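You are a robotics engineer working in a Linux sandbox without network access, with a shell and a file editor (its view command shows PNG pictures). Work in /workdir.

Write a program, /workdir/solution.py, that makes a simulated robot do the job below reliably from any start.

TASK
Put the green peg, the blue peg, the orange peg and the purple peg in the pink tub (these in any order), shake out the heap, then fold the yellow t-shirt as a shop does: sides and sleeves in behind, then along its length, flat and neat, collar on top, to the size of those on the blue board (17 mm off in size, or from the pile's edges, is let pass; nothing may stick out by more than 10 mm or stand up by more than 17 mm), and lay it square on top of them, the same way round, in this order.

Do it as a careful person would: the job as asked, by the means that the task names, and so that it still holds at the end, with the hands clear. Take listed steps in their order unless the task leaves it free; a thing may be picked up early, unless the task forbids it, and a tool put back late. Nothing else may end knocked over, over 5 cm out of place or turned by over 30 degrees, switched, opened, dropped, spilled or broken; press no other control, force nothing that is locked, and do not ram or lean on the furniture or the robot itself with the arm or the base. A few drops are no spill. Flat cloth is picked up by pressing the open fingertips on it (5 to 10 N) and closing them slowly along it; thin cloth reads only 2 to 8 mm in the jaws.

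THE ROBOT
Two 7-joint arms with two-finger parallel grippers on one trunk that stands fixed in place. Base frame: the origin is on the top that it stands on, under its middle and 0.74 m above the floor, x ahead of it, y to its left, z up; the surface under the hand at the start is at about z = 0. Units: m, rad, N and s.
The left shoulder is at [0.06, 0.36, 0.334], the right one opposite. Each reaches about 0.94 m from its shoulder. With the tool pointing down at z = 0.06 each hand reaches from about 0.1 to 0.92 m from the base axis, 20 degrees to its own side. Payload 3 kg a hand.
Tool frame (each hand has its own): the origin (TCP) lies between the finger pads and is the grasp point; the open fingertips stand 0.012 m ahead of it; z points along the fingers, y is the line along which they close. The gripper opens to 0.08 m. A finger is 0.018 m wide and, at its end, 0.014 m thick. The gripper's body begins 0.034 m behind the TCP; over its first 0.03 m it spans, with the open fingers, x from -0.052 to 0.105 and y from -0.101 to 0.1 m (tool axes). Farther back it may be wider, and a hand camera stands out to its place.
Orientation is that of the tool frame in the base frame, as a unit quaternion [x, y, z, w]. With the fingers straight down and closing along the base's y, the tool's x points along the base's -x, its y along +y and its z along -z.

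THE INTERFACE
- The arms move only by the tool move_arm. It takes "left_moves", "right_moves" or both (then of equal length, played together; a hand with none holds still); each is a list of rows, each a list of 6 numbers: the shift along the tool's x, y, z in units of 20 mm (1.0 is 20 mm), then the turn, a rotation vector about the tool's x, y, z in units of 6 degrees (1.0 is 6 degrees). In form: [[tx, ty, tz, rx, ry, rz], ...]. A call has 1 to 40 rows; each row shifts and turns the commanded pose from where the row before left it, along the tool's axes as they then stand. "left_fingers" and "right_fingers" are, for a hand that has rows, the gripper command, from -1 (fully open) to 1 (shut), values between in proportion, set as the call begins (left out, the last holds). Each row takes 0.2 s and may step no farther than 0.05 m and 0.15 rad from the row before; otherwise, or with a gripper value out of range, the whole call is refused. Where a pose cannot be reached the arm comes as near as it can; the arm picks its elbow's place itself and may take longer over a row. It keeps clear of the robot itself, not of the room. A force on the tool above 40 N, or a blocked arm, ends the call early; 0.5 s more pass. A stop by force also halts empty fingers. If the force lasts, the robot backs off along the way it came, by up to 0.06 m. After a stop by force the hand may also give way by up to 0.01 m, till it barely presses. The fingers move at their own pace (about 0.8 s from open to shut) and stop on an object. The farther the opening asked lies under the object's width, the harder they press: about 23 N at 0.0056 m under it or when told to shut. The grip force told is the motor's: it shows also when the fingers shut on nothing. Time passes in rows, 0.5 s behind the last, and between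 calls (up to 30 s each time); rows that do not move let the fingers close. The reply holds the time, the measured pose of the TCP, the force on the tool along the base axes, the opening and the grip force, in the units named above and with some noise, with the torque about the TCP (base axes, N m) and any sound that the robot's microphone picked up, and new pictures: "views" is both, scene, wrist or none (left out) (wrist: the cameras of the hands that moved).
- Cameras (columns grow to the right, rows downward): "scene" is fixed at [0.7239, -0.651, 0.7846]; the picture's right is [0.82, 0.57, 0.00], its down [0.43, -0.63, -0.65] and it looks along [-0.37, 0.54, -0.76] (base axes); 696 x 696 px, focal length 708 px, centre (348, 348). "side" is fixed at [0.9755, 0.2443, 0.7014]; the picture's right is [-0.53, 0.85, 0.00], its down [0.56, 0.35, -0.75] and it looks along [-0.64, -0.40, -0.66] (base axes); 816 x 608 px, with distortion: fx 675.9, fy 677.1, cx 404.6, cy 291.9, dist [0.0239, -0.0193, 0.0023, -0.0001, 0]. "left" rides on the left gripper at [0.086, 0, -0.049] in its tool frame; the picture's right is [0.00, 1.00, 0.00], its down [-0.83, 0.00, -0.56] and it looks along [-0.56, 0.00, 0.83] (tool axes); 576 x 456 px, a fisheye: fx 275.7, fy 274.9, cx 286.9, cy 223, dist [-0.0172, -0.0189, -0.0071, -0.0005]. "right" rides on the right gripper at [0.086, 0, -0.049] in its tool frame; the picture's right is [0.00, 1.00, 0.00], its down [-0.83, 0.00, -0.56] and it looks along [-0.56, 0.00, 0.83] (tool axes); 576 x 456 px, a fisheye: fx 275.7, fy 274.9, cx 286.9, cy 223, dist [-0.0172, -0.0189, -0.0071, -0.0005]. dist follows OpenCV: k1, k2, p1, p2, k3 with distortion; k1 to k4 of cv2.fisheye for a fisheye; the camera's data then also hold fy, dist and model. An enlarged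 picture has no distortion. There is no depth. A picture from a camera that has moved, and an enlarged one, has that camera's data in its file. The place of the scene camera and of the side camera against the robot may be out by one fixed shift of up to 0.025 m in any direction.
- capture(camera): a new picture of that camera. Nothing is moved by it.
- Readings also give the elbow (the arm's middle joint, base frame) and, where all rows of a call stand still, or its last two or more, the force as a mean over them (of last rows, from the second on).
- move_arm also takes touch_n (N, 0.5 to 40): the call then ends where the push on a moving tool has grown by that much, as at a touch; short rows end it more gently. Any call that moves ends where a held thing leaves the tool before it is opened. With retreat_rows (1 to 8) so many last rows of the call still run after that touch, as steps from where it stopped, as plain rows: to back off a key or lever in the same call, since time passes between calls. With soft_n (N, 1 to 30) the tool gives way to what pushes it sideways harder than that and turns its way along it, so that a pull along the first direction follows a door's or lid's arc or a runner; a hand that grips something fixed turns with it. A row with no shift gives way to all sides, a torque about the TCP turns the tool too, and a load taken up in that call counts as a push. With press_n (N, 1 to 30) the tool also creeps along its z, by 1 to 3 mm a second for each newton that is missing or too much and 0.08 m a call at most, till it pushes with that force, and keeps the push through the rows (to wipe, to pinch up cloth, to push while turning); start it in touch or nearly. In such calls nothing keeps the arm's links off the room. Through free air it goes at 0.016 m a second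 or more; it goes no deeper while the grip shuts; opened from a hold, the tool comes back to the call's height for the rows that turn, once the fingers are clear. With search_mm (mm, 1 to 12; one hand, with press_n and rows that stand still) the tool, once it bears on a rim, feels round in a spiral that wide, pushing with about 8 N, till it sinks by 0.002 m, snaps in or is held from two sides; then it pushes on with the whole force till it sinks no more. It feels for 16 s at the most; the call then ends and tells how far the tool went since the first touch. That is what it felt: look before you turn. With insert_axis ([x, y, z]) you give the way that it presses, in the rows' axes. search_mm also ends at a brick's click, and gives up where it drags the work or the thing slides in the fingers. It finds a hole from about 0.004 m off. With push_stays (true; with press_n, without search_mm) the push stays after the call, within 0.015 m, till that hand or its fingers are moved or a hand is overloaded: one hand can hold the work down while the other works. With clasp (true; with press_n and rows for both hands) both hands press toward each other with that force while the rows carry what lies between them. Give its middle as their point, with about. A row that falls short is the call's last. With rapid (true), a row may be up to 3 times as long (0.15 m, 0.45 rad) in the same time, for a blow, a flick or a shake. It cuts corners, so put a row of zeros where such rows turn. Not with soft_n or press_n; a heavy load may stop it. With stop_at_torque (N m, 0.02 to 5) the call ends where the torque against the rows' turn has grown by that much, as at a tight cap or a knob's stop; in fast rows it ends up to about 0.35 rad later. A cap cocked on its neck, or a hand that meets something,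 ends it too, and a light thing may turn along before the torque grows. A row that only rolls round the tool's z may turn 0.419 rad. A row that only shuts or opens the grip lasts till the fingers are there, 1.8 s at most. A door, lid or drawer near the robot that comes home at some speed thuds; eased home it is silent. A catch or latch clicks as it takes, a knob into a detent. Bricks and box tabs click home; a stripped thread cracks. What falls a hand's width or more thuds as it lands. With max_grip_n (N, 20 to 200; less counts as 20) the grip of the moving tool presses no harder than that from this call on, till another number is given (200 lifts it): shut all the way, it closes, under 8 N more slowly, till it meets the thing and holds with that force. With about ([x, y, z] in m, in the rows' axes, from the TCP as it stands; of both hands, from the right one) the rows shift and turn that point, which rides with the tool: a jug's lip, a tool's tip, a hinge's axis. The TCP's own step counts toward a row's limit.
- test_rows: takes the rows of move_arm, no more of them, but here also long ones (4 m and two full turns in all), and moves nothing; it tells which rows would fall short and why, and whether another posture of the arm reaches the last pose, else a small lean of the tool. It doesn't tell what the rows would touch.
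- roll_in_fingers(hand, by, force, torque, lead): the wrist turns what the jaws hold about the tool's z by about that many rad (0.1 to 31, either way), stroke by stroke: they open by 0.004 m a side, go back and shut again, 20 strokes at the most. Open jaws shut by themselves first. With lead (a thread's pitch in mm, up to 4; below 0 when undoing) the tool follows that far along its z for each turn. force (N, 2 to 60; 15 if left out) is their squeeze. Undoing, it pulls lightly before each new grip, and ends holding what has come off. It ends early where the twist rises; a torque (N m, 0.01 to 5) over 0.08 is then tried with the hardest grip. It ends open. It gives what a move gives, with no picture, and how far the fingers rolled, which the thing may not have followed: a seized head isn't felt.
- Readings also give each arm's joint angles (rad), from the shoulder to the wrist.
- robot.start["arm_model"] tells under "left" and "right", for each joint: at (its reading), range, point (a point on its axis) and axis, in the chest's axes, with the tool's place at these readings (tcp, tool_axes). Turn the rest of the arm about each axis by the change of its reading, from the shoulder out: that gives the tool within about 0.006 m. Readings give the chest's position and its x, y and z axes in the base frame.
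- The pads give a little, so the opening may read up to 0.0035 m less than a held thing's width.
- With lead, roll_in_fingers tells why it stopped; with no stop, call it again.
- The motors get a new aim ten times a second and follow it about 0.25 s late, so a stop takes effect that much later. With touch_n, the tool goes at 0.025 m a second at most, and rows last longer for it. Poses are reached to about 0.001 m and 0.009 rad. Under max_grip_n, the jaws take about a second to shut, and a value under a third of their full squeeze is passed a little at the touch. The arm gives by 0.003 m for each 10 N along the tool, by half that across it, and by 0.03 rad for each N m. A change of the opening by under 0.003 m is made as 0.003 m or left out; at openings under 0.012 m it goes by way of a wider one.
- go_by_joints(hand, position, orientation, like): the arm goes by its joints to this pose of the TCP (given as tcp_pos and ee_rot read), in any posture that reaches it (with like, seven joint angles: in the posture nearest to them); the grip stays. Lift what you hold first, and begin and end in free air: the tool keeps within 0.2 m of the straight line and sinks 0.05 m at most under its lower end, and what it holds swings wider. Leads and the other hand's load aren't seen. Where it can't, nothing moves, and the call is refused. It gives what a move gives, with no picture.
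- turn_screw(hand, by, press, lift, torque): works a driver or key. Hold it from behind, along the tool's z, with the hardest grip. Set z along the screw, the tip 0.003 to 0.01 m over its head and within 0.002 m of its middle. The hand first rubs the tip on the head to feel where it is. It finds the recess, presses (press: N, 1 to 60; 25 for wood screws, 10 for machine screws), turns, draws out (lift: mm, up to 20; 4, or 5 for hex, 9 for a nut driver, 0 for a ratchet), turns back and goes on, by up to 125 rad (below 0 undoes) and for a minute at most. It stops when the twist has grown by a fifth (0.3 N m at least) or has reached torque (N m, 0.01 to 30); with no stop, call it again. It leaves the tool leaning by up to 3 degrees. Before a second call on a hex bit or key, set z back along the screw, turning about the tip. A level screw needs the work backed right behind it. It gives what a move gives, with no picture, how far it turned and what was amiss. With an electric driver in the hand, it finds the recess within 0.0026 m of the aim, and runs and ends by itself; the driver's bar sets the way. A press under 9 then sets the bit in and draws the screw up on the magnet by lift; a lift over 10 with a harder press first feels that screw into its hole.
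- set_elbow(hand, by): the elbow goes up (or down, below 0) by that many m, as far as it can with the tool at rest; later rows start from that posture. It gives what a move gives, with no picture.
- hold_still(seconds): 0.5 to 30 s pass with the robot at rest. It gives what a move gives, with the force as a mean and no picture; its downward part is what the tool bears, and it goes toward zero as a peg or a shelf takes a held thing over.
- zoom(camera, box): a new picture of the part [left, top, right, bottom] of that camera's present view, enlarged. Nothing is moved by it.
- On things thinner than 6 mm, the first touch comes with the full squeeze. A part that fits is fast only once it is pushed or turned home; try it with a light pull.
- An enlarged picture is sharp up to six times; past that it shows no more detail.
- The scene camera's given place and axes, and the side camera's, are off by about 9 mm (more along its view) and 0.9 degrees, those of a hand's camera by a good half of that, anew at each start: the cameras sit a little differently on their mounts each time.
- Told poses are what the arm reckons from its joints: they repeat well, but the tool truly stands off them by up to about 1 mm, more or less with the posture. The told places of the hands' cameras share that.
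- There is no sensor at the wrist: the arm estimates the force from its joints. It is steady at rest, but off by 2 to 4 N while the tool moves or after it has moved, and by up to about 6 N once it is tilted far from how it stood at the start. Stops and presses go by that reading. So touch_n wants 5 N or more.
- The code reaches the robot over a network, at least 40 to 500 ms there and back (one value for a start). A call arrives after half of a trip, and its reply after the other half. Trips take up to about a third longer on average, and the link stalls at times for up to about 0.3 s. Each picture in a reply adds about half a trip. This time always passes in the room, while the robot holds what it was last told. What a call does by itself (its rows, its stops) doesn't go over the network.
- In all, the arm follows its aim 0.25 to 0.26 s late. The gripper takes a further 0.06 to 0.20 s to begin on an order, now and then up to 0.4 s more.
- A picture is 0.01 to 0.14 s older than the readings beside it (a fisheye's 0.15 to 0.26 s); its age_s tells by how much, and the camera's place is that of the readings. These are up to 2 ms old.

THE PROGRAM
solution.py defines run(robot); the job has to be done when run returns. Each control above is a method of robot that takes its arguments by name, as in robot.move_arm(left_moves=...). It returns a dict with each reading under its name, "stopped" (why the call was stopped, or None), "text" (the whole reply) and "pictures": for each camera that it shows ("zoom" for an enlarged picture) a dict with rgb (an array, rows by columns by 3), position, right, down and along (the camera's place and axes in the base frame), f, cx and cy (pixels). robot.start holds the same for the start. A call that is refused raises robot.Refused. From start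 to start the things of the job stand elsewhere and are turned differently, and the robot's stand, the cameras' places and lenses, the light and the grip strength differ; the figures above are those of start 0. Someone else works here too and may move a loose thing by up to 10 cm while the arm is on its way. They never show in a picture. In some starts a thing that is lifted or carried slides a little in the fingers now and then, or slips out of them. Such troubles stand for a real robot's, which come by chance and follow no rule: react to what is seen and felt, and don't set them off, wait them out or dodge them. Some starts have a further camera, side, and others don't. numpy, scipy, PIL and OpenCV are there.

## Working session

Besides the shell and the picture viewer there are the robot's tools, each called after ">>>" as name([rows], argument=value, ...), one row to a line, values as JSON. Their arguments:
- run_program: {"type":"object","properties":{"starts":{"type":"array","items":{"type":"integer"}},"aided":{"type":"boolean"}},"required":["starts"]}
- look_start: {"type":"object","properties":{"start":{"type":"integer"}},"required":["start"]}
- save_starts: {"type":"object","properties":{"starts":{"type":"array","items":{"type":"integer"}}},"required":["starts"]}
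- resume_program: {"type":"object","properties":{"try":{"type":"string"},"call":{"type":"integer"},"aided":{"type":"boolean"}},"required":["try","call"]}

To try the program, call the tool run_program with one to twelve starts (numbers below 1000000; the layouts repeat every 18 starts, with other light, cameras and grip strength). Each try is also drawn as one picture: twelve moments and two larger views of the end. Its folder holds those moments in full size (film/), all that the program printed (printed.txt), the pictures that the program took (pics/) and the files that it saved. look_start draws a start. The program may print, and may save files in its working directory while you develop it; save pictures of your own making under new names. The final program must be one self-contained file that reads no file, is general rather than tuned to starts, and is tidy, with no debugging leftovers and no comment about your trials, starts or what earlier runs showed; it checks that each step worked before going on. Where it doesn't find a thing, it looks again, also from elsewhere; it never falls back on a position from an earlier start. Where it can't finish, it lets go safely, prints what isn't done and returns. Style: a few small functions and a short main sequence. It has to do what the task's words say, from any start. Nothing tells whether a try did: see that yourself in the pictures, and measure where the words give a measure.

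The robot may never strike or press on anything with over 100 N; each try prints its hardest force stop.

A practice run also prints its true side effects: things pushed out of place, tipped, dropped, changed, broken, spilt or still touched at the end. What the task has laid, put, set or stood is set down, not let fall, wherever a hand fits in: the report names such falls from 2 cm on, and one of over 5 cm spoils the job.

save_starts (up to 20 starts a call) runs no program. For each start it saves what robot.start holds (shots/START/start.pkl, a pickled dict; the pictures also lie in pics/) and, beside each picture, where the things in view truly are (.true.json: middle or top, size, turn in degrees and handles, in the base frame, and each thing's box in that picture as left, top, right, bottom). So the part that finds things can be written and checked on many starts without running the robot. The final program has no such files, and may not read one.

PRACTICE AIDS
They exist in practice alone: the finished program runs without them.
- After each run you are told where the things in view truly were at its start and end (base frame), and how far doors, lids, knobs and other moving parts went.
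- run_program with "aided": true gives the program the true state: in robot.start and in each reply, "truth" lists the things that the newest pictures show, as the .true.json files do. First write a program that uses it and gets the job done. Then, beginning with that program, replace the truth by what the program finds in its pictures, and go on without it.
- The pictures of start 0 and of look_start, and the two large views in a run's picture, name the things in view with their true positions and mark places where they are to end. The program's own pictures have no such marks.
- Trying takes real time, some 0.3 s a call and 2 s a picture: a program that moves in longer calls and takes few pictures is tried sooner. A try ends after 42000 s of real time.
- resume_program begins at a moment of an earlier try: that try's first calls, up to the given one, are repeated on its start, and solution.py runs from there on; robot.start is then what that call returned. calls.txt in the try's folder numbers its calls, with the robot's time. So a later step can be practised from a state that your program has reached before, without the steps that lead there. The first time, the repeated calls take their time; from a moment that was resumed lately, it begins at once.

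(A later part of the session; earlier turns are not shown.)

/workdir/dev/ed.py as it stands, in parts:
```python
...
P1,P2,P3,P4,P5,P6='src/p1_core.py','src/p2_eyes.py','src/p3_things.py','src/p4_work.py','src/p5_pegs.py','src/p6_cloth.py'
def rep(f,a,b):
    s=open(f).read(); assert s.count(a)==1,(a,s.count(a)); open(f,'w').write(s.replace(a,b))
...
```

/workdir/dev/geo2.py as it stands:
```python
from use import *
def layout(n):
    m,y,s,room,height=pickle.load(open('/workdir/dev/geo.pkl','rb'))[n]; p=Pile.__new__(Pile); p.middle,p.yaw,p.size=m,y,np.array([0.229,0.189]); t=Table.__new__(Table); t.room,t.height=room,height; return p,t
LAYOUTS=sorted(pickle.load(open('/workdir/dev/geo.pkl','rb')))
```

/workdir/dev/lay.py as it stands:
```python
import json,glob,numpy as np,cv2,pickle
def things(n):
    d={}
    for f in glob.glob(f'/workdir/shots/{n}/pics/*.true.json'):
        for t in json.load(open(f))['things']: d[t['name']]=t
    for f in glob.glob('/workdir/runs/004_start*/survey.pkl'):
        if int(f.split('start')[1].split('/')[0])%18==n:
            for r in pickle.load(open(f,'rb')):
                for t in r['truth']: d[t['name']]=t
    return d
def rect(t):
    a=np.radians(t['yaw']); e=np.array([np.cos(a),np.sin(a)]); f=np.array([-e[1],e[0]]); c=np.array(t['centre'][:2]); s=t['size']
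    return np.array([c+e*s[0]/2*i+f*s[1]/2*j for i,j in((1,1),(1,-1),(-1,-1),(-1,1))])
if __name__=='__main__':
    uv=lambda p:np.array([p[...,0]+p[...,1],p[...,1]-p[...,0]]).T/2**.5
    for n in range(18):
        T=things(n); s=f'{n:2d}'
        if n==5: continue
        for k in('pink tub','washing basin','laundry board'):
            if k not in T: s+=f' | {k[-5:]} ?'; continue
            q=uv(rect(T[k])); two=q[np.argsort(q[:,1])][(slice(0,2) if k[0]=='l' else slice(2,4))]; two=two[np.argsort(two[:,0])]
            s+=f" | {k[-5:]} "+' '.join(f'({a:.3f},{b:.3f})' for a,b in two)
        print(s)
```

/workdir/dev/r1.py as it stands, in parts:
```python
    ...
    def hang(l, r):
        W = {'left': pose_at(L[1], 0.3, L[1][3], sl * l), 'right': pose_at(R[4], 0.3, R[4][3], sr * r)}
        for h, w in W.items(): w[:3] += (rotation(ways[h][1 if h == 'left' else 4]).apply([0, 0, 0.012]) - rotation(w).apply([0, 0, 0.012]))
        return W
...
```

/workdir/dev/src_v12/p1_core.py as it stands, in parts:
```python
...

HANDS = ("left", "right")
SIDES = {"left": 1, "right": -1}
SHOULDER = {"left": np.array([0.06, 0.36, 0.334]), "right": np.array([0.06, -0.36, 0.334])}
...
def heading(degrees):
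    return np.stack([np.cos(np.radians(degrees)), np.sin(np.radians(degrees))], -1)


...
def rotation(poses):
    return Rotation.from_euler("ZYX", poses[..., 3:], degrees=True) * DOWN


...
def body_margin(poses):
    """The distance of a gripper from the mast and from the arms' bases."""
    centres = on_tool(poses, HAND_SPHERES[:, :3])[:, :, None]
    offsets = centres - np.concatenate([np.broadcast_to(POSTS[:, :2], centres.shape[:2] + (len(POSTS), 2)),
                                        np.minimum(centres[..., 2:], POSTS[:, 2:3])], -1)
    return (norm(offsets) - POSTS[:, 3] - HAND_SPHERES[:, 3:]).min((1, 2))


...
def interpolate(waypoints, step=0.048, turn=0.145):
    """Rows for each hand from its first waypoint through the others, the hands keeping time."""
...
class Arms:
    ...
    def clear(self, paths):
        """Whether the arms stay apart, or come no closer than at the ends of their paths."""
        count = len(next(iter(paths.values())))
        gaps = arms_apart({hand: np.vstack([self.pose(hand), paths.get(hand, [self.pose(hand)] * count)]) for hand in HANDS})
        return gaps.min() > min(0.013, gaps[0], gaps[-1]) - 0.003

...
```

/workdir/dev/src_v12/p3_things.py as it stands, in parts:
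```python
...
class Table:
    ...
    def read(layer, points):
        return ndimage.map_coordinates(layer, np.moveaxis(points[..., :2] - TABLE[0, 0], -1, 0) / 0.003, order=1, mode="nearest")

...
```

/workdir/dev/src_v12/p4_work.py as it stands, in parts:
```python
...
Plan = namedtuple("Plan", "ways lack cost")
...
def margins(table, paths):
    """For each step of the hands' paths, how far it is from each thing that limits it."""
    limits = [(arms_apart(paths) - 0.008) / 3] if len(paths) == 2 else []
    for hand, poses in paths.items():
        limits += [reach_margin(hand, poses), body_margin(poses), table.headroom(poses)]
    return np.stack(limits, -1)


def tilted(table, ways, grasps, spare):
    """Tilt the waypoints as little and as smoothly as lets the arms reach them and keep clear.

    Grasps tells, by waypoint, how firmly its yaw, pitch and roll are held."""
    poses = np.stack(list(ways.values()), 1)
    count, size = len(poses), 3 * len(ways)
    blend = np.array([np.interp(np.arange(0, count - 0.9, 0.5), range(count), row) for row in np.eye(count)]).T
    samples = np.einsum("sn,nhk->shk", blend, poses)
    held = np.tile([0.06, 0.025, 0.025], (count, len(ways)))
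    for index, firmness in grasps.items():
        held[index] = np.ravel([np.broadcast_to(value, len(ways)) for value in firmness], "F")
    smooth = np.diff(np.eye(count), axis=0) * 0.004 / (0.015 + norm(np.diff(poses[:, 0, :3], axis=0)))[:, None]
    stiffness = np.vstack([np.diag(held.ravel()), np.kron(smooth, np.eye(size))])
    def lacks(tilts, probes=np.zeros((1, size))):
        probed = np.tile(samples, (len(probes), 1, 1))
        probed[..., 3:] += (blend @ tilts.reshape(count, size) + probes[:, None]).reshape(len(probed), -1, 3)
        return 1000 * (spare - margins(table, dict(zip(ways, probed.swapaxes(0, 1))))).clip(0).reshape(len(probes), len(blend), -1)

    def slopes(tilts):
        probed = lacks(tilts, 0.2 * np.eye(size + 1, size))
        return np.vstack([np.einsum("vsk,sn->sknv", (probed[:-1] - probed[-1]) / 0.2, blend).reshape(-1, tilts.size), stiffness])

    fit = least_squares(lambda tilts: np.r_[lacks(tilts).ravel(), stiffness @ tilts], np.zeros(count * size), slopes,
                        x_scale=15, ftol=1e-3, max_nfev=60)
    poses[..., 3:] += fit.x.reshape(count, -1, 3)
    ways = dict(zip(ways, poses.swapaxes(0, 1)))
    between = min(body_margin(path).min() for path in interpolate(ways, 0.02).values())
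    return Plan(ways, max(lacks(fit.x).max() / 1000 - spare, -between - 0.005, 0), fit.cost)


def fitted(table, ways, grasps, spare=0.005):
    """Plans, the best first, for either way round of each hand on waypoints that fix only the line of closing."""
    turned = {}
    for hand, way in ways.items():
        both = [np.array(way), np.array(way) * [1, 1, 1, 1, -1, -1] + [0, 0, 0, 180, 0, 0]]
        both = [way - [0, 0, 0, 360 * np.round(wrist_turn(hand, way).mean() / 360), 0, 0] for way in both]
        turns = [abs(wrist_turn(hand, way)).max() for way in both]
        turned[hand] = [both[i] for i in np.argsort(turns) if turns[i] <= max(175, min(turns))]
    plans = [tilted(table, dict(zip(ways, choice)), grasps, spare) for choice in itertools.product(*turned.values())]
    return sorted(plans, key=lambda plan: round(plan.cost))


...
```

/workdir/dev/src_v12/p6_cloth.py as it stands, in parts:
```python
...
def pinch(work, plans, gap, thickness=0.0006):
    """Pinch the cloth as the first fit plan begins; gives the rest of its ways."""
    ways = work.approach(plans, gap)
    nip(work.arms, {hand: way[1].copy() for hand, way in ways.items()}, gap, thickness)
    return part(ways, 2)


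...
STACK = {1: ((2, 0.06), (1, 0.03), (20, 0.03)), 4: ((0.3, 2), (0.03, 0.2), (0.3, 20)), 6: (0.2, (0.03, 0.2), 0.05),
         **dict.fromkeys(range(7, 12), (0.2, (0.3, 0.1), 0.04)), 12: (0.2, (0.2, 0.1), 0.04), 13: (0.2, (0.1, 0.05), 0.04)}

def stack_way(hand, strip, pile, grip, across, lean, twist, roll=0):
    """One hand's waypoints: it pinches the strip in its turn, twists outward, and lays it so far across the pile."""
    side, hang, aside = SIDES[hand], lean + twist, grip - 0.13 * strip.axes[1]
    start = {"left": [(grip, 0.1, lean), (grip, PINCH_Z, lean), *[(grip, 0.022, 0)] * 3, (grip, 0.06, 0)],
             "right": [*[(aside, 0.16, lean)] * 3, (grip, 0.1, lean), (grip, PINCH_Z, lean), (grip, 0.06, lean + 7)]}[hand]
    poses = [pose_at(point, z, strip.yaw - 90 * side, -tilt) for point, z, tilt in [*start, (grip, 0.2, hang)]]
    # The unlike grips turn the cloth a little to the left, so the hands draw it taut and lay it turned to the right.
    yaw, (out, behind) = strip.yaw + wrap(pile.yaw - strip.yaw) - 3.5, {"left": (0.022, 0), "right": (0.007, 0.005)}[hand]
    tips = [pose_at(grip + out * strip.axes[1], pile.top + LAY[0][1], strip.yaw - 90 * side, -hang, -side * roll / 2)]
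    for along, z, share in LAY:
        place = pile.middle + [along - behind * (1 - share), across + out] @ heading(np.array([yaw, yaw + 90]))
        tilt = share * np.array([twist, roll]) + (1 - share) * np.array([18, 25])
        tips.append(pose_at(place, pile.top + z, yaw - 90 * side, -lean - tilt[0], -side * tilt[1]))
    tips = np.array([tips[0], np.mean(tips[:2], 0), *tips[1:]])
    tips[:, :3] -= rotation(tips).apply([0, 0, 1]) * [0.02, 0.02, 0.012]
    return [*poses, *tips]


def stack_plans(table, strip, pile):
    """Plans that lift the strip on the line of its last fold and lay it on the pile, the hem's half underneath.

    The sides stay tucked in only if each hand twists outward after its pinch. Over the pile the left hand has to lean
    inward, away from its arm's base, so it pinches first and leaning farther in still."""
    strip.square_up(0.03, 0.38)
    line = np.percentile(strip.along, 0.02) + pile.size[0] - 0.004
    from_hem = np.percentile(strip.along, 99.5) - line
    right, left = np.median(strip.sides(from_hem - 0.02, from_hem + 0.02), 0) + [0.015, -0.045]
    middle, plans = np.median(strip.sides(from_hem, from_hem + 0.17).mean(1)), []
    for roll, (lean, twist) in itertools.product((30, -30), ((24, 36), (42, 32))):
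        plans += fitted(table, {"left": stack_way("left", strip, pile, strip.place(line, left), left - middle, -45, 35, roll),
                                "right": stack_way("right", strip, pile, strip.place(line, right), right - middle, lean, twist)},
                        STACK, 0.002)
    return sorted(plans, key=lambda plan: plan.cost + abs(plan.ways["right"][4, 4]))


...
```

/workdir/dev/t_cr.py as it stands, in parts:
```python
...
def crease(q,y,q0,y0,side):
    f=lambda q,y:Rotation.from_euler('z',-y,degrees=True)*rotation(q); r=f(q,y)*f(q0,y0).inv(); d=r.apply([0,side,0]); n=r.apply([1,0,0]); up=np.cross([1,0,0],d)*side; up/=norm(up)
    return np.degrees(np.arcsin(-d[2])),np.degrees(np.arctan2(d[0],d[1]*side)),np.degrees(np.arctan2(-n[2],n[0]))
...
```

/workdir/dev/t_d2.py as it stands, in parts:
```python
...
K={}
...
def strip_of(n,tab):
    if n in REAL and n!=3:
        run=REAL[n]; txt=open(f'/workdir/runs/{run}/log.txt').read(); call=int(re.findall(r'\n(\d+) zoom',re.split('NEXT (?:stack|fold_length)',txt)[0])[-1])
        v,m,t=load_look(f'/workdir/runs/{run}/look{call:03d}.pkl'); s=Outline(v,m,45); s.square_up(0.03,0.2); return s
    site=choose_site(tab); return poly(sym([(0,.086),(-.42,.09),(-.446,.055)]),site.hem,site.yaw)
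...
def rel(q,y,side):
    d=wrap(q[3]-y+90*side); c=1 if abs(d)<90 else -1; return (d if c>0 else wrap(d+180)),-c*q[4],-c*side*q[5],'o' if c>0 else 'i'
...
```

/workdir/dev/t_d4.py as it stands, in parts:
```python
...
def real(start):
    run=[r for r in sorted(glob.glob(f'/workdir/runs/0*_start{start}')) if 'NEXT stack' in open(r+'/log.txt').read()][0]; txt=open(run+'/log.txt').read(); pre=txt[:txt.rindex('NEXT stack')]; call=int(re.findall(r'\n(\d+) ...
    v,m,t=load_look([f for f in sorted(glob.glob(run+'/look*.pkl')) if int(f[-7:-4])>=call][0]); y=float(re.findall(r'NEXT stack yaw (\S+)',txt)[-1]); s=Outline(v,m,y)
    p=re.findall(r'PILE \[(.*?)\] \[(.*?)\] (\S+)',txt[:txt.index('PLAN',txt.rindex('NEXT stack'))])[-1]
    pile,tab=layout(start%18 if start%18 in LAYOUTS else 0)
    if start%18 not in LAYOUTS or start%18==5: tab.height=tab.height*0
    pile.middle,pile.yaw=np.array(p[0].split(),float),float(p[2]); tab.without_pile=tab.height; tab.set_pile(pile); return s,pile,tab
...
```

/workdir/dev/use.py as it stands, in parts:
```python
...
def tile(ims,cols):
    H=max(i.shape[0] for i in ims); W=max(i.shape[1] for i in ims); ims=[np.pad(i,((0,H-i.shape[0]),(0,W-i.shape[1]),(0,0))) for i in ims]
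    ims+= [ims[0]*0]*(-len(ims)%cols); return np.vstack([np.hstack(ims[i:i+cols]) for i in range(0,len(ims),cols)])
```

```bash
cd /workdir/dev; cat t_cr.py; echo ------; cat t_d4.py; echo -----; cat t_plan.py; echo ----; cat t_fin.py; cat ed.py; cat use.py; ls ../runs; nproc
```

```text
from use import *
import re
def crease(q,y,q0,y0,side):
    f=lambda q,y:Rotation.from_euler('z',-y,degrees=True)*rotation(q); r=f(q,y)*f(q0,y0).inv(); d=r.apply([0,side,0]); n=r.apply([1,0,0]); up=np.cross([1,0,0],d)*side; up/=norm(up)
    return np.degrees(np.arcsin(-d[2])),np.degrees(np.arctan2(d[0],d[1]*side)),np.degrees(np.arctan2(-n[2],n[0]))
if __name__=='__main__':
  for run in sys.argv[1:]:
    txt=open(f'/workdir/runs/{run}/log.txt').read(); t=txt[txt.rindex('NEXT stack'):]
    m=re.search(r'PLAN (#\d+ lack \S+ cost \S+).*\n\s+left (.*)\n\s+right (.*)',t); L,R=np.array(eval(m[2])),np.array(eval(m[3]))
    p=re.findall(r'PILE \[(.*?)\] \[(.*?)\] (\S+)',t[:m.start()])[-1]; c,y=np.array(p[0].split(),float),float(p[2]); sy=wrap(L[1,3]+90)
    print(run[-3:],'L',' '.join('%3d/%3d/%3d |'%crease(q,y if i>7 else sy if i<8 else y,L[1],sy,1) for i,q in enumerate(L) if i in (6,7,9,10,11,12,13,14)))
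    print('    R',' '.join('%3d/%3d/%3d |'%crease(q,y if i>7 else sy,R[4],sy,-1) for i,q in enumerate(R) if i in (6,7,9,10,11,12,13,14)))
------
from t_d2 import *
def real(start):
    run=[r for r in sorted(glob.glob(f'/workdir/runs/0*_start{start}')) if 'NEXT stack' in open(r+'/log.txt').read()][0]; txt=open(run+'/log.txt').read(); pre=txt[:txt.rindex('NEXT stack')]; call=int(re.findall(r'\n(\d+) zoom',pre)[-1])
    v,m,t=load_look([f for f in sorted(glob.glob(run+'/look*.pkl')) if int(f[-7:-4])>=call][0]); y=float(re.findall(r'NEXT stack yaw (\S+)',txt)[-1]); s=Outline(v,m,y)
    p=re.findall(r'PILE \[(.*?)\] \[(.*?)\] (\S+)',txt[:txt.index('PLAN',txt.rindex('NEXT stack'))])[-1]
    pile,tab=layout(start%18 if start%18 in LAYOUTS else 0)
    if start%18 not in LAYOUTS or start%18==5: tab.height=tab.height*0
    pile.middle,pile.yaw=np.array(p[0].split(),float),float(p[2]); tab.without_pile=tab.height; tab.set_pile(pile); return s,pile,tab
if __name__=='__main__':
  for n in [int(a) for a in sys.argv[1:] if a.isdigit()]:
    if n>17: strip,pile,tab=real(n)
    else: pile,tab=layout(n); strip=strip_of(n,tab)
    t=time.time(); P=list(stack_plans(tab,strip,pile)); print(n,len(P),'plans %.0f s'%(time.time()-t),'base',((SHOULDER['left'][:2]-pile.middle)@heading(np.array([pile.yaw,pile.yaw+90])).T).round(3))
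    for p in [p for p in P if p.lack<0.008][:K.get('show',3)]:
        L,R=p.ways['left'],p.ways['right']; I=interpolate(p.ways); M=margins(tab,I); k=np.unravel_index(M.argmin(),M.shape)
        print('   lack %.3f cost %4.0f'%(p.lack,p.cost),['apart','Lreach','Lbody','Lhead','Rreach','Rbody','Rhead'][k[1]].ljust(6),'%d/%d'%(k[0],len(M)),
      'L'+rel(L[1],strip.yaw,1)[3],'%d'%(rel(L[1],strip.yaw,1)[1]),' '.join('%d(%d/%d/%d)'%(tau(q,pile.yaw,L[1],strip.yaw,1),*rel(q,pile.yaw,1)[:3]) for q in L[9:16]),
      ' R'+rel(R[4],strip.yaw,-1)[3],'%d'%rel(R[4],strip.yaw,-1)[1],' '.join('%d/%d'%(tau(q,pile.yaw,R[4],strip.yaw,-1),rel(q,pile.yaw,-1)[2]) for q in R[[10,12,14]]),flush=True)
-----
from use import *
from t_d2 import tau,rel
import re
for run in sys.argv[1:]:
    txt=open(f'/workdir/runs/{run}/log.txt').read(); t=txt[txt.rindex('NEXT stack'):]
    m=re.search(r'PLAN (#\d+ lack \S+ cost \S+).*\n\s+left (.*)\n\s+right (.*)',t); L,R=np.array(eval(m[2])),np.array(eval(m[3]))
    p=re.findall(r'PILE \[(.*?)\] \[(.*?)\] (\S+)',t[:m.start()])[-1]; c,y=np.array(p[0].split(),float),float(p[2]); sy=wrap(L[1,3]+90); ax=heading(np.array([y,y+90]))
    print(run,m[1],'base',((SHOULDER['left'][:2]-c)@ax.T).round(3),'yaw',y,re.findall(r"short by [\d.]+ m|every row",t[:m.start()]))
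    print('   L p0 %d'%rel(L[1],sy,1)[1],' '.join('%d(%d/%d/%d)'%(tau(q,y,L[1],sy,1),*rel(q,y,1)[:3]) for q in L[9:16]))
    print('   R'+rel(R[4],sy,-1)[3],'%d'%rel(R[4],sy,-1)[1],' '.join('%d(%d/%d/%d)'%(tau(q,y,R[4],sy,-1),*rel(q,y,-1)[:3]) for q in R[9:16]))
    print('   gaps',re.findall(r'stack/(?:nip/shut|follow|lay_down/follow)/play.*',t[:t.index('pat/follow')]).__len__(),[re.findall(r'\| ([lr])\d+ .*? (g[\d.]+ [\d.]+)',l) for l in t.split('\n') if re.search('nip/shut|stack/follow|lay_down',l)])
----
from looks import *
import re
# t_fin.py cols run...  ortho of the faults look in the frame of the pile as last measured before the stack
def final_look(run):
    txt=open(f'/workdir/runs/{run}/log.txt').read(); call=int(re.findall(r'\n(\d+) zoom faults',txt)[-1]); pre=txt[:txt.rindex('zoom faults')]
    m=re.findall(r'PILE \[(.*?)\] \[(.*?)\] (\S+)',pre)[-1]; f=[f for f in sorted(glob.glob(f'/workdir/runs/{run}/look*.pkl')) if int(f[-7:-4])>=call][0]
    return load_look(f)[0],np.array(m[0].split(),float),float(m[2])
if __name__=='__main__':
    ims=[]
    for run in sys.argv[2:]:
        v,c,y=final_look(run); g=grid_about(c,0.16,y,0.16/220); im=np.ascontiguousarray(ortho(v,g,0.066)[::-1,::-1]); s=220/0.16
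        cv2.rectangle(im,(int(220-.0945*s),int(220-.1145*s)),(int(220+.0945*s),int(220+.1145*s)),(255,0,0),1)
        o=Outline(v,c,y,0.066); a,b=o.along-o.axes[0]@c,o.across-o.axes[1]@c
        print(run,'u %.3f %.3f'%(a.min(),a.max()),'v',[(np.array([b[abs(a-u)<0.004].min(),b[abs(a-u)<0.004].max()])*1000).round().astype(int).tolist() for u in (-0.08,-0.05,0,0.05,0.09)])
        ims.append(label(im,run[-3:]))
    save('v/a.jpg',tile(ims,int(sys.argv[1])))
import os; os.chdir('/workdir')
def sub(f,a,b,c=1):
    s=open(f).read(); assert a in s,(f,a); open(f,'w').write(s.replace(a,b,c))
def between(f,a,b,new):
    s=open(f).read(); i=s.index(a); j=s.index(b,i) if b else len(s); open(f,'w').write(s[:i]+new+s[j:])
P1,P2,P3,P4,P5,P6='src/p1_core.py','src/p2_eyes.py','src/p3_things.py','src/p4_work.py','src/p5_pegs.py','src/p6_cloth.py'
def rep(f,a,b):
    s=open(f).read(); assert s.count(a)==1,(a,s.count(a)); open(f,'w').write(s.replace(a,b))
def span(f,a,b,new):
    s=open(f).read(); i=s.index(a); j=s.index(b,i) if b else len(s); open(f,'w').write(s[:i]+new+s[j:])
import sys,glob,pickle,numpy as np,cv2
sys.path.insert(0,'/workdir/dev')
exec(''.join(open(f).read() for f in sorted(glob.glob('/workdir/src/p[0-9]_*.py'))))
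from lay import things,rect
def save(n,im): cv2.imwrite(n,np.ascontiguousarray(im[...,::-1]))
def surveys():
    for f in sorted(glob.glob('/workdir/runs/010_start*/survey.pkl')):
        n=int(f.split('start')[1].split('/')[0]); S=pickle.load(open(f,'rb')); T={}
        for r in S:
            for t in r['truth']: T[t['name']]=t
        yield n,S,T
def ortho(view,grid,z): return np.nan_to_num(view.sample(view.picture['rgb'].astype('f4'),grid,z)).astype('u1')
def label(im,t):
    im=np.ascontiguousarray(im); cv2.putText(im,str(t),(3,14),0,.45,(0,0,0),3); cv2.putText(im,str(t),(3,14),0,.45,(255,255,255),1); return im
def tile(ims,cols):
    H=max(i.shape[0] for i in ims); W=max(i.shape[1] for i in ims); ims=[np.pad(i,((0,H-i.shape[0]),(0,W-i.shape[1]),(0,0))) for i in ims]
    ims+= [ims[0]*0]*(-len(ims)%cols); return np.vstack([np.hstack(ims[i:i+cols]) for i in range(0,len(ims),cols)])
002_start0
003_start0
004_start18
004_start21
004_start22
004_start23
004_start26
004_start29
004_start31
004_start35
005_start0
005_start18
005_start36
005_start54
005_start72
005_start90
006_start0
006_start18
006_start36
006_start54
006_start72
006_start90
007_start0
007_start18
007_start36
007_start54
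007_start72
007_start90
008_start0
009_start36
010_start108
010_start109
010_start110
010_start111
010_start112
010_start113
010_start114
010_start115
010_start116
010_start117
010_start119
010_start120
011_start126
011_start127
011_start128
011_start132
011_start133
011_start135
012_start144
012_start146
012_start147
012_start149
012_start150
012_start153
013_start162
013_start164
013_start165
013_start167
013_start168
013_start171
014_start162
014_start164
014_start165
014_start167
014_start168
014_start171
015_start162
015_start164
015_start165
015_start167
015_start171
015_start173
016_start162
016_start171
017_start162
017_start163
017_start164
017_start165
017_start166
017_start167
018_start180
018_start182
018_start183
018_start184
018_start189
018_start191
019_start181
019_start190
019_start193
019_start194
019_start196
019_start201
020_start198
020_start202
020_start207
020_start209
020_start211
020_start219
021_start216
021_start218
021_start220
021_start225
021_start228
021_start229
022_start234
022_start236
022_start237
022_start238
022_start243
022_start247
023_start252
023_start254
023_start256
023_start261
023_start263
023_start265
024_start270
024_start272
024_start273
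024_start274
024_start279
024_start283
025_start270
026_start270
027_start270
028_start289
028_start293
028_start299
028_start300
028_start302
028_start303
029_start23
029_start293
029_start41
029_start5
029_start59
029_start77
030_start23
030_start293
030_start41
030_start5
031_start311
031_start314
031_start317
031_start319
031_start322
031_start323
2
```

```bash
cd /workdir/dev; export OMP_NUM_THREADS=1; cat t_d2.py; python3 t_cr.py 028_start289 028_start300 028_start303 031_start311 031_start319 031_start322 031_start317 028_start299 028_start302 031_start314 031_start323; python3 t_plan.py 028_start289 028_start300 028_start303 031_start311 031_start319 031_start322 031_start317 028_start299 028_start302 031_start314 031_start323 2>&1 | grep -v gaps
```

```text
from geo2 import *
K={}
from t_d import poly,sym
from looks import load_look
import re,time,use,geo2
for a in sys.argv[1:]:
    if '=' in a: K[a.split('=')[0]]=eval(a.split('=')[1])
REAL={0:'022_start234',2:'022_start236',4:'022_start238',9:'022_start243',13:'022_start247',11:'020_start209',3:'020_start219'}
def strip_of(n,tab):
    if n in REAL and n!=3:
        run=REAL[n]; txt=open(f'/workdir/runs/{run}/log.txt').read(); call=int(re.findall(r'\n(\d+) zoom',re.split('NEXT (?:stack|fold_length)',txt)[0])[-1])
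        v,m,t=load_look(f'/workdir/runs/{run}/look{call:03d}.pkl'); s=Outline(v,m,45); s.square_up(0.03,0.2); return s
    site=choose_site(tab); return poly(sym([(0,.086),(-.42,.09),(-.446,.055)]),site.hem,site.yaw)
def tau(q,y,q0,y0,side):
    f=lambda q,y:Rotation.from_euler('z',-y,degrees=True)*rotation(q); r=(f(q,y)*f(q0,y0).inv()).as_quat(canonical=True); return -side*np.degrees(2*np.arctan2(r[0],r[3]))
def rel(q,y,side):
    d=wrap(q[3]-y+90*side); c=1 if abs(d)<90 else -1; return (d if c>0 else wrap(d+180)),-c*q[4],-c*side*q[5],'o' if c>0 else 'i'
if __name__=='__main__':
  for n in [int(a) for a in sys.argv[1:] if a.isdigit()] or LAYOUTS:

    pile,tab=layout(n); strip=strip_of(n,tab); t=time.time(); P=stack_plans(tab,strip,pile); p=([p for p in P if p.lack<0.002] or [min(P,key=lambda p:p.lack)])[0]; L,R=p.ways['left'],p.ways['right']
    I=interpolate(p.ways); M=margins(tab,I); k=np.unravel_index(M.argmin(),M.shape)
    print('%2d'%n,'lack %.3f cost %4.0f t%3.0f'%(p.lack,p.cost,time.time()-t),['apart','Lreach','Lbody','Lhead','Rreach','Rbody','Rhead'][k[1]].ljust(6),'%d/%d'%(k[0],len(M)),
      'L'+rel(L[1],strip.yaw,1)[3],'p0 %d mid %d'%(rel(L[1],strip.yaw,1)[1],rel(L[4],strip.yaw,1)[1]),' '.join('%d(%d/%d/%d)'%(tau(q,pile.yaw,L[1],strip.yaw,1),*rel(q,pile.yaw,1)[:3]) for q in L[9:15]),
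      ' R'+rel(R[4],strip.yaw,-1)[3],'%d'%rel(R[4],strip.yaw,-1)[1],' '.join('%d/%d'%(tau(q,pile.yaw,R[4],strip.yaw,-1),rel(q,pile.yaw,-1)[2]) for q in R[[10,12,14]]),flush=True)
289 L  32/  0/  0 |  30/-11/ 14 |  29/  0/  3 |  25/ 11/ -5 |  10/ 30/-14 | -18/-28/ 26 |  -3/-19/ 36 |   2/-17/ 31 |
    R  50/  0/  0 |  50/  0/  0 |  51/  0/  0 |  54/ -2/  0 |  54/-18/ -4 |  54/-22/ -4 |  54/ -9/  1 |  35/ -8/  8 |
300 L  34/  0/  0 |  31/-11/ 14 |  24/-14/ 27 |  13/-11/ 35 |  10/-15/ 42 |   9/-22/ 33 |  14/-21/ 28 |  17/-24/ 27 |
    R  35/  0/  0 |  35/  0/  0 |  36/  0/  0 |  36/  0/  0 |  36/  0/  0 |  32/  2/  3 |  27/  4/ 10 |  22/  7/ 16 |
303 L  33/  0/  0 |  31/ 11/-14 |  27/ 22/-29 |  27/ 22/-29 |  27/ 23/-29 |   6/ 20/-18 |   2/  4/  2 |  -3/-37/ 35 |
    R  35/  0/  0 |  35/  0/  0 |  35/  0/  0 |  35/  0/  0 |  35/  0/  0 |  35/  6/  6 |  54/  1/  2 |  28/  0/ 12 |
311 L  35/  0/  0 |  31/-11/ 14 |  27/-19/ 29 |  27/-19/ 29 |  27/-19/ 29 |  20/-17/ 27 |  17/-16/ 26 |  17/-18/ 26 |
    R  36/  0/  0 |  36/  0/  0 |  35/ -3/  0 |  35/ -3/  0 |  35/ -3/  0 |  29/  1/  6 |  24/  4/ 11 |  25/  5/ 15 |
319 L  39/  0/  0 |  31/ 11/-14 |  26/ 26/-30 |  26/ 27/-31 |  21/ 33/-42 |  -7/ 46/-66 |  -3/-22/ 16 |   2/-24/ 30 |
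    R  31/  0/  0 |  31/  0/  0 |  31/ -3/  0 |  31/ -3/  0 |  32/ -2/  0 |  35/ 13/  4 |  35/  0/  1 |  23/ -1/  5 |
322 L  38/  0/  0 |  30/ 11/-14 |  26/ 25/-29 |  26/ 25/-29 |  24/ 28/-34 |  -3/ 48/-58 |   0/-16/ 15 |   4/-25/ 30 |
    R  31/  0/  0 |  31/  0/  0 |  30/ -3/  0 |  30/ -3/  0 |  32/ -2/  0 |  35/ 14/  4 |  35/ -2/  1 |  24/  3/  6 |
317 L  49/  5/ -3 |  30/ 16/-19 |  25/ 27/-32 |  24/ 27/-33 |  22/ 31/-39 |  11/ 26/-33 |   2/ 18/-22 | -20/-45/ 46 |
    R  23/  1/  0 |  24/  2/  1 |  22/ -4/  0 |  22/ -4/  0 |  22/ -5/ -1 |  17/  0/  2 |  40/  8/  3 |  40/-21/  1 |
299 L  36/  0/  0 |  31/-11/ 13 |  32/ -4/  4 |  32/  7/ -8 |  21/ 17/-20 | -19/-23/ 12 | -14/-27/ 16 |  -6/-26/ 20 |
    R  37/  0/  0 |  37/  0/  0 |  38/ -4/ -4 |  38/ -5/ -6 |  50/-17/-11 |  52/-23/-12 |  44/-21/ -8 |  41/-14/  0 |
302 L  33/  0/  0 |  31/ 11/-14 |  32/ 15/-17 |  33/ 13/-14 |  20/ 15/-25 |  -2/ 26/-25 |  -1/-19/ 13 |   3/-25/ 26 |
    R  50/  0/  0 |  50/  0/  0 |  50/  0/  0 |  50/  0/  0 |  50/  0/  0 |  54/  9/  2 |  54/  0/  2 |  35/ -1/  8 |
314 L  35/  0/  0 |  30/-11/ 14 |  23/-10/ 25 |  12/ -7/ 33 |   9/-11/ 44 |   9/-19/ 36 |  14/-16/ 27 |  18/-16/ 24 |
    R  36/  0/  0 |  36/  0/  0 |  36/ -1/  1 |  36/ -1/  1 |  35/ -3/  0 |  33/ -2/  2 |  31/  2/  7 |  27/  3/ 13 |
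323 L  35/  0/  0 |  32/-12/ 14 |   3/-18/ 68 |   5/-16/ 66 |  11/-32/ 59 |  15/-26/ 42 |  17/-16/ 25 |  17/-19/ 25 |
    R  35/  0/  0 |  35/  0/  0 |  35/ -3/  0 |  35/ -3/  0 |  35/ -3/  0 |  29/  1/  6 |  23/  4/ 12 |  21/  5/ 16 |
028_start289 #4 lack 0.003 cost 89 base [0.055 0.196] yaw 61.3 ['short by 0.003 m', 'short by 0.004 m', 'every row']
   L p0 -42 29(-3/-12/4) 26(-7/-16/-6) 14(-20/-30/-15) -12(0/-55/41) 1(-9/-37/45) 7(-6/-33/37) 15(-3/-26/37)
   Ro 24 50(0/75/-1) 53(0/78/-3) 53(-4/78/-21) 53(-8/78/-21) 54(-13/78/5) 36(-17/59/17) 34(-12/57/26)
028_start300 #1 lack 0.000 cost 33 base [-0.024  0.233] yaw 41.2 ['every row']
   L p0 -43 28(-6/-13/28) 17(-14/-21/38) 16(-14/-21/46) 16(-2/-26/37) 20(0/-23/30) 22(3/-21/29) 23(3/-20/28)
   Ro 24 36(0/60/0) 36(0/60/0) 36(0/60/0) 32(-1/56/7) 27(-3/51/16) 21(-2/45/23) 21(-2/45/23)
028_start303 #1 lack 0.003 cost 33 base [0.071 0.223] yaw 69.6 ['every row']
   L p0 -43 32(0/-10/-30) 32(0/-10/-30) 33(0/-10/-30) 10(-6/-34/-21) 2(-6/-40/3) 6(12/-40/39) 14(4/-30/33)
   Ro 24 36(0/60/0) 36(0/60/0) 36(0/60/0) 34(0/59/12) 54(-8/78/14) 29(-9/52/20) 19(-9/43/14)
031_start311 #1 lack 0.000 cost 9 base [-0.396 -0.215] yaw -17.9 ['every row']
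   L p0 -43 32(-3/-10/30) 32(-3/-10/30) 32(-3/-10/30) 25(-3/-17/29) 21(-3/-21/28) 21(-1/-21/28) 20(-1/-22/29)
   Ro 24 35(-3/60/0) 35(-3/60/0) 35(-3/60/0) 29(-3/53/10) 24(-3/48/17) 24(-5/48/23) 25(-5/49/23)
031_start319 #1 lack 0.000 cost 35 base [0.058 0.21 ] yaw 69.7 ['every row']
   L p0 -43 34(-3/-10/-31) 34(-3/-10/-32) 34(-3/-10/-43) 16(-7/-31/-66) 0(7/-44/22) 8(1/-35/35) 12(0/-31/32)
   Ri 43 30(-3/74/0) 30(-3/74/0) 32(-3/75/2) 35(-2/78/19) 35(-6/78/8) 23(-10/66/13) 19(-13/62/12)
031_start322 #1 lack 0.000 cost 35 base [0.059 0.22 ] yaw 65.7 ['every row']
   L p0 -42 32(-3/-10/-30) 32(-3/-10/-30) 33(-3/-10/-35) 18(-15/-31/-55) 2(4/-40/19) 10(3/-32/34) 15(2/-27/32)
   Ri 43 30(-3/74/0) 30(-3/74/0) 32(-3/75/1) 35(-1/78/20) 35(-7/78/6) 24(-8/67/17) 20(-9/63/16)
031_start317 #3 lack 0.005 cost 68 base [0.092 0.199] yaw 69.6 ['short by 0.004 m', 'every row']
   L p0 -42 33(-3/-10/-33) 33(-3/-10/-34) 33(-3/-10/-40) 18(-2/-24/-36) 6(0/-36/-27) -7(10/-53/54) 0(12/-45/47)
   Ri 38 21(-3/60/-1) 21(-3/60/-1) 21(-3/60/-3) 17(-3/55/5) 40(-5/78/18) 40(-25/78/5) 33(-11/71/14)
028_start299 #1 lack 0.000 cost 45 base [0.093 0.2  ] yaw 69.8 ['every row']
   L p0 -43 33(0/-10/5) 32(0/-10/-9) 24(-1/-19/-22) -17(6/-61/24) -10(9/-55/26) -2(8/-47/27) 2(-1/-40/34)
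   Ro 22 38(0/60/-9) 38(0/60/-13) 49(0/71/-31) 50(-1/73/-36) 43(-11/66/-18) 40(-13/63/-1) 38(-15/60/2)
028_start302 #1 lack 0.003 cost 45 base [0.032 0.212] yaw 42.3 ['every row']
   L p0 -43 35(-1/-8/-18) 35(-1/-8/-15) 24(3/-18/-27) 3(-6/-41/-31) 0(7/-43/17) 9(4/-35/31) 17(1/-26/26)
   Ro 24 50(0/74/0) 50(0/74/0) 51(0/75/0) 53(0/78/13) 54(-9/78/13) 35(-10/59/17) 34(-2/58/23)
031_start314 #1 lack 0.000 cost 36 base [-0.008  0.234] yaw 25.7 ['every row']
   L p0 -42 26(-8/-14/26) 14(-16/-22/37) 14(-18/-20/48) 15(-6/-24/40) 18(-3/-23/30) 21(-1/-20/26) 22(-1/-19/26)
   Ro 24 36(-3/60/4) 36(-2/60/3) 35(-3/60/0) 33(-4/57/4) 31(-3/55/13) 26(-5/50/21) 25(-4/49/21)
031_start323 #1 lack 0.000 cost 28 base [-0.072  0.201] yaw 22.2 ['every row']
   L p0 -44 15(-23/-12/72) 16(-24/-12/69) 30(-6/-10/61) 25(-3/-17/44) 21(-3/-22/27) 21(0/-22/27) 21(-1/-22/28)
   Ro 24 35(-3/60/0) 35(-3/60/0) 35(-3/60/0) 29(-3/53/10) 23(-3/47/18) 20(-4/44/23) 20(-4/44/23)
```

```bash
cd /workdir; export PYTHONPATH=dev:$PYTHONPATH; python3 - <<'E'
from ed import *
rep(P4,'''def tilted(table, ways, grasps, spare):
    """Tilt the waypoints as little and as smoothly as lets the arms reach them and keep clear.

    Grasps tells, by waypoint, how firmly its yaw, pitch and roll are held."""
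''','''def crease_dip(poses, pinch):
    """How steeply the crease that a leaning hand has pinched hangs down away from it."""
    x, z = heading(pinch[4]) * np.sign(pinch[4])
    return -np.degrees(np.arcsin(rotation(poses).apply([x, 0, z])[:, 2]))


def tilted(table, ways, grasps, spare, dips):
    """Tilt the waypoints as little and as smoothly as lets the arms reach them and keep clear.

    Grasps tells, by waypoint, how firmly its yaw, pitch and roll are held; dips, how a hand's crease should hang."""
''')
rep(P4,'''        return 1000 * (spare - margins(table, dict(zip(ways, probed.swapaxes(0, 1))))).clip(0).reshape(len(probes), len(blend), -1)
''','''        paths = dict(zip(ways, probed.swapaxes(0, 1)))
        flat = [K.get('w',0.3) * (np.tile(blend @ least, len(probes)) - crease_dip(paths[hand], ways[hand][1])) for hand, least in dips.items()]
        return np.column_stack([1000 * (spare - margins(table, paths)), *flat]).clip(0).reshape(len(probes), len(blend), -1)
''')
rep(P4,'''    ways = dict(zip(ways, poses.swapaxes(0, 1)))
    between = min(body_margin(path).min() for path in interpolate(ways, 0.02).values())
    return Plan(ways, max(lacks(fit.x).max() / 1000 - spare, -between - 0.005, 0), fit.cost)
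''','''    fit_ways = dict(zip(ways, poses.swapaxes(0, 1)))
    between = min(body_margin(path).min() for path in interpolate(fit_ways, 0.02).values())
    return Plan(fit_ways, max(lacks(fit.x)[..., :-len(dips) or None].max() / 1000 - spare, -between - 0.005, 0), fit.cost)
''')
rep(P4,"def fitted(table, ways, grasps, spare=0.005):","def fitted(table, ways, grasps, spare=0.005, **dips):")
rep(P4,"grasps, spare) for choice in","grasps, spare, dips) for choice in")
rep(P6,'''                        STACK, 0.002)''','''                        STACK, 0.002, left=DIPS)''')
rep(P6,'''

def stack_way(''','''DIPS = [-90] * 6 + [27] * 5 + [24, 10, 3, -5, -90, -90]


def stack_way(''')
s=open(P1).read(); open(P1,'w').write(s.replace('HANDS = ("left", "right")','K = {}\nHANDS = ("left", "right")'))
E
cd dev; cat > t_d5.py <<'E'
from t_d4 import *
from t_cr import crease
import use
use.K.update(K)
for k,v in K.items():
    if k.isupper(): setattr(use,k,v)
def case(n):
    import os
    f=f'/tmp/case{n}.pkl'
    if n>17: return real(n)
    pile,tab=layout(n); return strip_of(n,tab),pile,tab
def show(p,strip,pile,tab):
    L,R=p.ways['left'],p.ways['right']; I=interpolate(p.ways); M=margins(tab,I); k=np.unravel_index(M.argmin(),M.shape)
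    print('   lack %.3f cost %4.0f'%(p.lack,p.cost),['apart','Lreach','Lbody','Lhead','Rreach','Rbody','Rhead'][k[1]].ljust(6),'%2d/%d'%(k[0],len(M)),'L'+rel(L[1],strip.yaw,1)[3],
       ' '.join('%3d/%3d/%3d|'%crease(L[i],pile.yaw if i>7 else strip.yaw,L[1],strip.yaw,1) for i in (7,9,10,11,12,13,14)),
       'R'+rel(R[4],strip.yaw,-1)[3],' '.join('%d/%d'%crease(R[i],pile.yaw,R[4],strip.yaw,-1)[:2] for i in (9,11,12,13,14)),flush=True)
if __name__=='__main__':
  for n in [int(a) for a in sys.argv[1:] if a.isdigit()]:
    strip,pile,tab=case(n)
    t=time.time(); P=list(stack_plans(tab,strip,pile)); print(n,len(P),'plans %.0f s'%(time.time()-t),'base',((SHOULDER['left'][:2]-pile.middle)@heading(np.array([pile.yaw,pile.yaw+90])).T).round(3),'yaw %.0f'%pile.yaw)
    for p in [p for p in P if p.lack<0.008][:K.get('show',3)]: show(p,strip,pile,tab)
E
export OMP_NUM_THREADS=1; (timeout 550 python3 t_d5.py 314 323 300 299 317 > o1.txt 2>&1 &  timeout 550 python3 t_d5.py 289 302 303 319 322 > o2.txt 2>&1; wait); cat o1.txt o2.txt
```

```text
314 8 plans 2 s base [-0.008  0.234] yaw 26
   lack 0.000 cost   49 apart   1/46 Lo  30/-11/ 14|  26/ -7/ 22|  19/  3/ 24|  13/  0/ 35|   9/-17/ 36|  14/-18/ 29|  17/-19/ 26| Ro 35/-1 37/-4 33/-1 29/1 23/3
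   lack 0.000 cost   58 Rreach 30/47 Lo  30/-11/ 14|  25/ -8/ 23|  18/  2/ 25|  14/  2/ 30|   8/-14/ 33|  13/-14/ 25|  13/-16/ 24| Ro 46/2 49/-2 44/2 40/5 34/6
   lack 0.007 cost  284 Lhead   1/51 Li  17/ -7/ 14|  16/  4/ 15|   8/ 17/ 19|  -2/ -1/ 28|  -9/-19/ 31|  -4/-27/ 25|  -2/-32/ 22| Ro 47/2 53/-28 46/-15 41/-5 35/-2
323 4 plans 1 s base [-0.072  0.201] yaw 22
   lack 0.000 cost   49 apart   1/49 Lo  31/-12/ 15|  21/ -4/ 51|  19/ -7/ 55|  16/-21/ 56|  15/-24/ 41|  17/-16/ 26|  16/-19/ 27| Ro 36/-3 36/-3 29/1 24/4 21/6
   lack 0.000 cost   56 apart   1/51 Lo  31/-12/ 15|  21/ -4/ 51|  19/ -6/ 55|  16/-20/ 56|  15/-24/ 41|  17/-15/ 25|  13/-14/ 22| Ro 50/-3 50/-3 44/1 39/5 34/7
   lack 0.002 cost  197 Lreach 37/52 Lo  32/ 12/-14|  20/ 10/-34|  16/  5/-31|   1/  3/-25|  -2/-23/  5|  10/-11/ 14|  13/-14/ 22| Ro 49/-3 53/1 53/0 42/5 34/7
300 8 plans 3 s base [-0.024  0.233] yaw 41
   lack 0.000 cost   40 apart   1/46 Lo  30/-11/ 14|  25/ -9/ 23|  19/  0/ 31|  15/ -4/ 40|  12/-17/ 34|  15/-15/ 25|  17/-19/ 26| Ro 36/-3 36/-3 30/0 27/2 23/4
   lack 0.000 cost   47 apart   1/47 Lo  30/-11/ 14|  25/ -8/ 24|  19/ -1/ 33|  15/ -4/ 40|  12/-16/ 33|  15/-14/ 24|  14/-16/ 24| Ro 50/-3 50/-3 44/2 40/5 34/6
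   lack 0.001 cost   47 apart   2/46 Lo  31/-15/ 18|  24/-10/ 28|  19/ -4/ 40|  16/ -9/ 47|  13/-23/ 41|  13/-24/ 37|  12/-27/ 36| Ri 26/-6 23/-1 17/4 14/3 15/4
299 16 plans 6 s base [0.093 0.2  ] yaw 70
   lack 0.003 cost   43 apart  39/53 Lo  32/ 12/-14|  27/ 26/-29|  27/ 26/-30|  26/ 28/-32|   8/ 25/-29|   1/ 12/-11| -13/-44/ 35| Ri 30/-3 31/-3 29/4 34/7 26/-9
   lack 0.005 cost   74 apart  41/53 Lo  31/ 11/-14|  27/ 26/-29|  27/ 26/-29|  26/ 26/-30|   4/ 25/-19|   0/  8/ -1| -11/-37/ 33| Ro 37/-3 37/-3 35/2 55/2 33/-4
   lack 0.003 cost   62 apart  40/54 Lo  32/ 12/-14|  27/ 26/-29|  27/ 26/-30|  25/ 28/-33|   8/ 27/-33|   1/  9/ -9| -14/-45/ 36| Ri 25/-3 25/-3 23/4 43/15 30/-15
317 16 plans 7 s base [0.092 0.199] yaw 70
   lack 0.005 cost   76 apart  42/54 Lo  30/ 11/-14|  26/ 25/-29|  26/ 25/-29|  25/ 25/-30|   5/ 21/-19|   0/ 17/ -6| -10/-36/ 36| Ro 50/-3 50/-3 47/3 53/-3 36/-11
   lack 0.006 cost   80 apart  42/55 Lo  30/ 11/-14|  26/ 25/-29|  26/ 25/-29|  26/ 26/-30|   6/ 24/-21|   0/ 20/ -8| -10/-41/ 35| Ro 36/-3 36/-3 33/2 54/-1 38/-14
   lack 0.005 cost   77 apart  42/56 Lo  31/ 15/-19|  25/ 28/-34|  24/ 29/-35|  21/ 33/-43|   8/ 30/-37|   1/ 19/-17| -15/-47/ 41| Ri 24/-3 24/-4 19/0 42/-1 41/-14
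289 16 plans 6 s base [0.055 0.196] yaw 61
   lack 0.004 cost   72 apart  47/59 Lo  31/ 11/-14|  27/ 23/-26|  27/ 23/-26|  24/ 27/-34|  -3/ 45/-42|  -6/-22/ 14|  -1/-29/ 33| Ri 30/-3 31/-3 34/14 34/0 25/0
   lack 0.006 cost   96 apart  44/57 Lo  31/ 11/-14|  27/ 22/-26|  27/ 22/-26|  23/ 27/-32|  -3/ 43/-35|  -6/-22/ 16|  -2/-33/ 34| Ro 36/-3 36/-3 43/7 54/-4 29/-10
   lack 0.004 cost   85 apart  47/60 Lo  31/ 13/-16|  28/ 23/-26|  28/ 23/-26|  25/ 29/-36|  -2/ 42/-54|  -6/-27/ 10|  -3/-31/ 34| Ri 22/-3 25/-2 40/16 40/-2 25/-2
302 16 plans 6 s base [0.032 0.212] yaw 42
   lack 0.006 cost   79 Lbody  28/55 Lo  31/ 11/-14|  32/ 21/-21|  32/ 15/-15|  18/ 17/-25|  -2/ 33/-25|   0/-16/ 13|   6/-27/ 31| Ro 36/-3 36/-3 47/5 54/0 27/-3
   lack 0.007 cost   78 Lbody  29/51 Lo  31/ 11/-14|  33/ 22/-21|  33/ 17/-16|  17/ 17/-24|   0/ 21/-17|   0/-13/ 12|   8/-19/ 25| Ro 49/-3 49/-3 53/4 53/1 35/1
   lack 0.005 cost   68 Lbody  28/55 Lo  31/ 11/-14|  32/ 20/-20|  32/ 15/-15|  19/ 15/-26|  -2/ 37/-29|   0/-14/ 11|   6/-26/ 29| Ri 30/-3 30/-3 34/9 34/1 23/10
303 16 plans 6 s base [0.071 0.223] yaw 70
   lack 0.001 cost   30 apart  41/51 Lo  31/ 12/-14|  27/ 26/-29|  27/ 26/-30|  25/ 28/-33|   5/ 24/-22|   2/ -7/  7|   3/-18/ 22| Ro 50/-3 51/-3 53/2 54/-4 36/-6
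   lack 0.000 cost   27 apart  43/53 Lo  32/ 12/-14|  27/ 26/-29|  27/ 26/-30|  26/ 28/-32|   3/ 42/-42|   1/-13/ 10|   2/-24/ 27| Ri 30/-3 31/-3 34/10 34/-1 22/3
   lack 0.003 cost   51 apart  39/51 Lo  31/ 11/-14|  26/ 25/-29|  26/ 25/-29|  25/ 26/-30|   6/ 22/-16|   1/ -4/  8|   1/-29/ 30| Ro 36/-3 36/-3 37/2 54/-1 29/-1
319 16 plans 6 s base [0.058 0.21 ] yaw 70
   lack 0.002 cost   48 apart  44/56 Lo  31/ 11/-14|  27/ 26/-29|  26/ 26/-30|  26/ 28/-32|  -2/ 45/-49|  -1/-17/ 10|   0/-24/ 30| Ri 30/-3 31/-2 35/17 34/0 23/-3
   lack 0.004 cost   79 apart  40/53 Lo  30/ 11/-14|  26/ 25/-29|  26/ 25/-29|  24/ 26/-30|   0/ 36/-27|   0/ -9/ 10|  -1/-34/ 35| Ro 36/-3 36/-3 41/5 54/-4 30/-6
   lack 0.002 cost   68 apart  45/56 Lo  31/ 13/-15|  26/ 25/-29|  26/ 26/-30|  26/ 27/-32|  -1/ 49/-49|  -2/-19/ 12|   0/-31/ 32| Ri 22/-3 22/-3 33/14 39/-4 23/-3
322 16 plans 6 s base [0.059 0.22 ] yaw 66
   lack 0.003 cost   59 apart  40/52 Lo  30/ 11/-14|  26/ 25/-29|  26/ 25/-29|  24/ 26/-31|   2/ 34/-26|   2/ -9/ 13|   2/-32/ 34| Ro 36/-3 36/-3 43/5 54/-4 30/-6
   lack 0.000 cost   41 apart  45/55 Lo  30/ 11/-14|  26/ 25/-29|  26/ 25/-30|  25/ 28/-32|   0/ 49/-53|   0/-17/ 12|   4/-25/ 30| Ri 30/-3 31/-2 35/15 34/-2 24/3
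   lack 0.003 cost   65 apart  39/49 Lo  30/ 11/-14|  26/ 25/-29|  26/ 25/-29|  24/ 26/-31|   5/ 20/-14|   1/-10/ 12|   5/-25/ 27| Ro 49/-3 50/-3 53/4 53/-2 34/1
```

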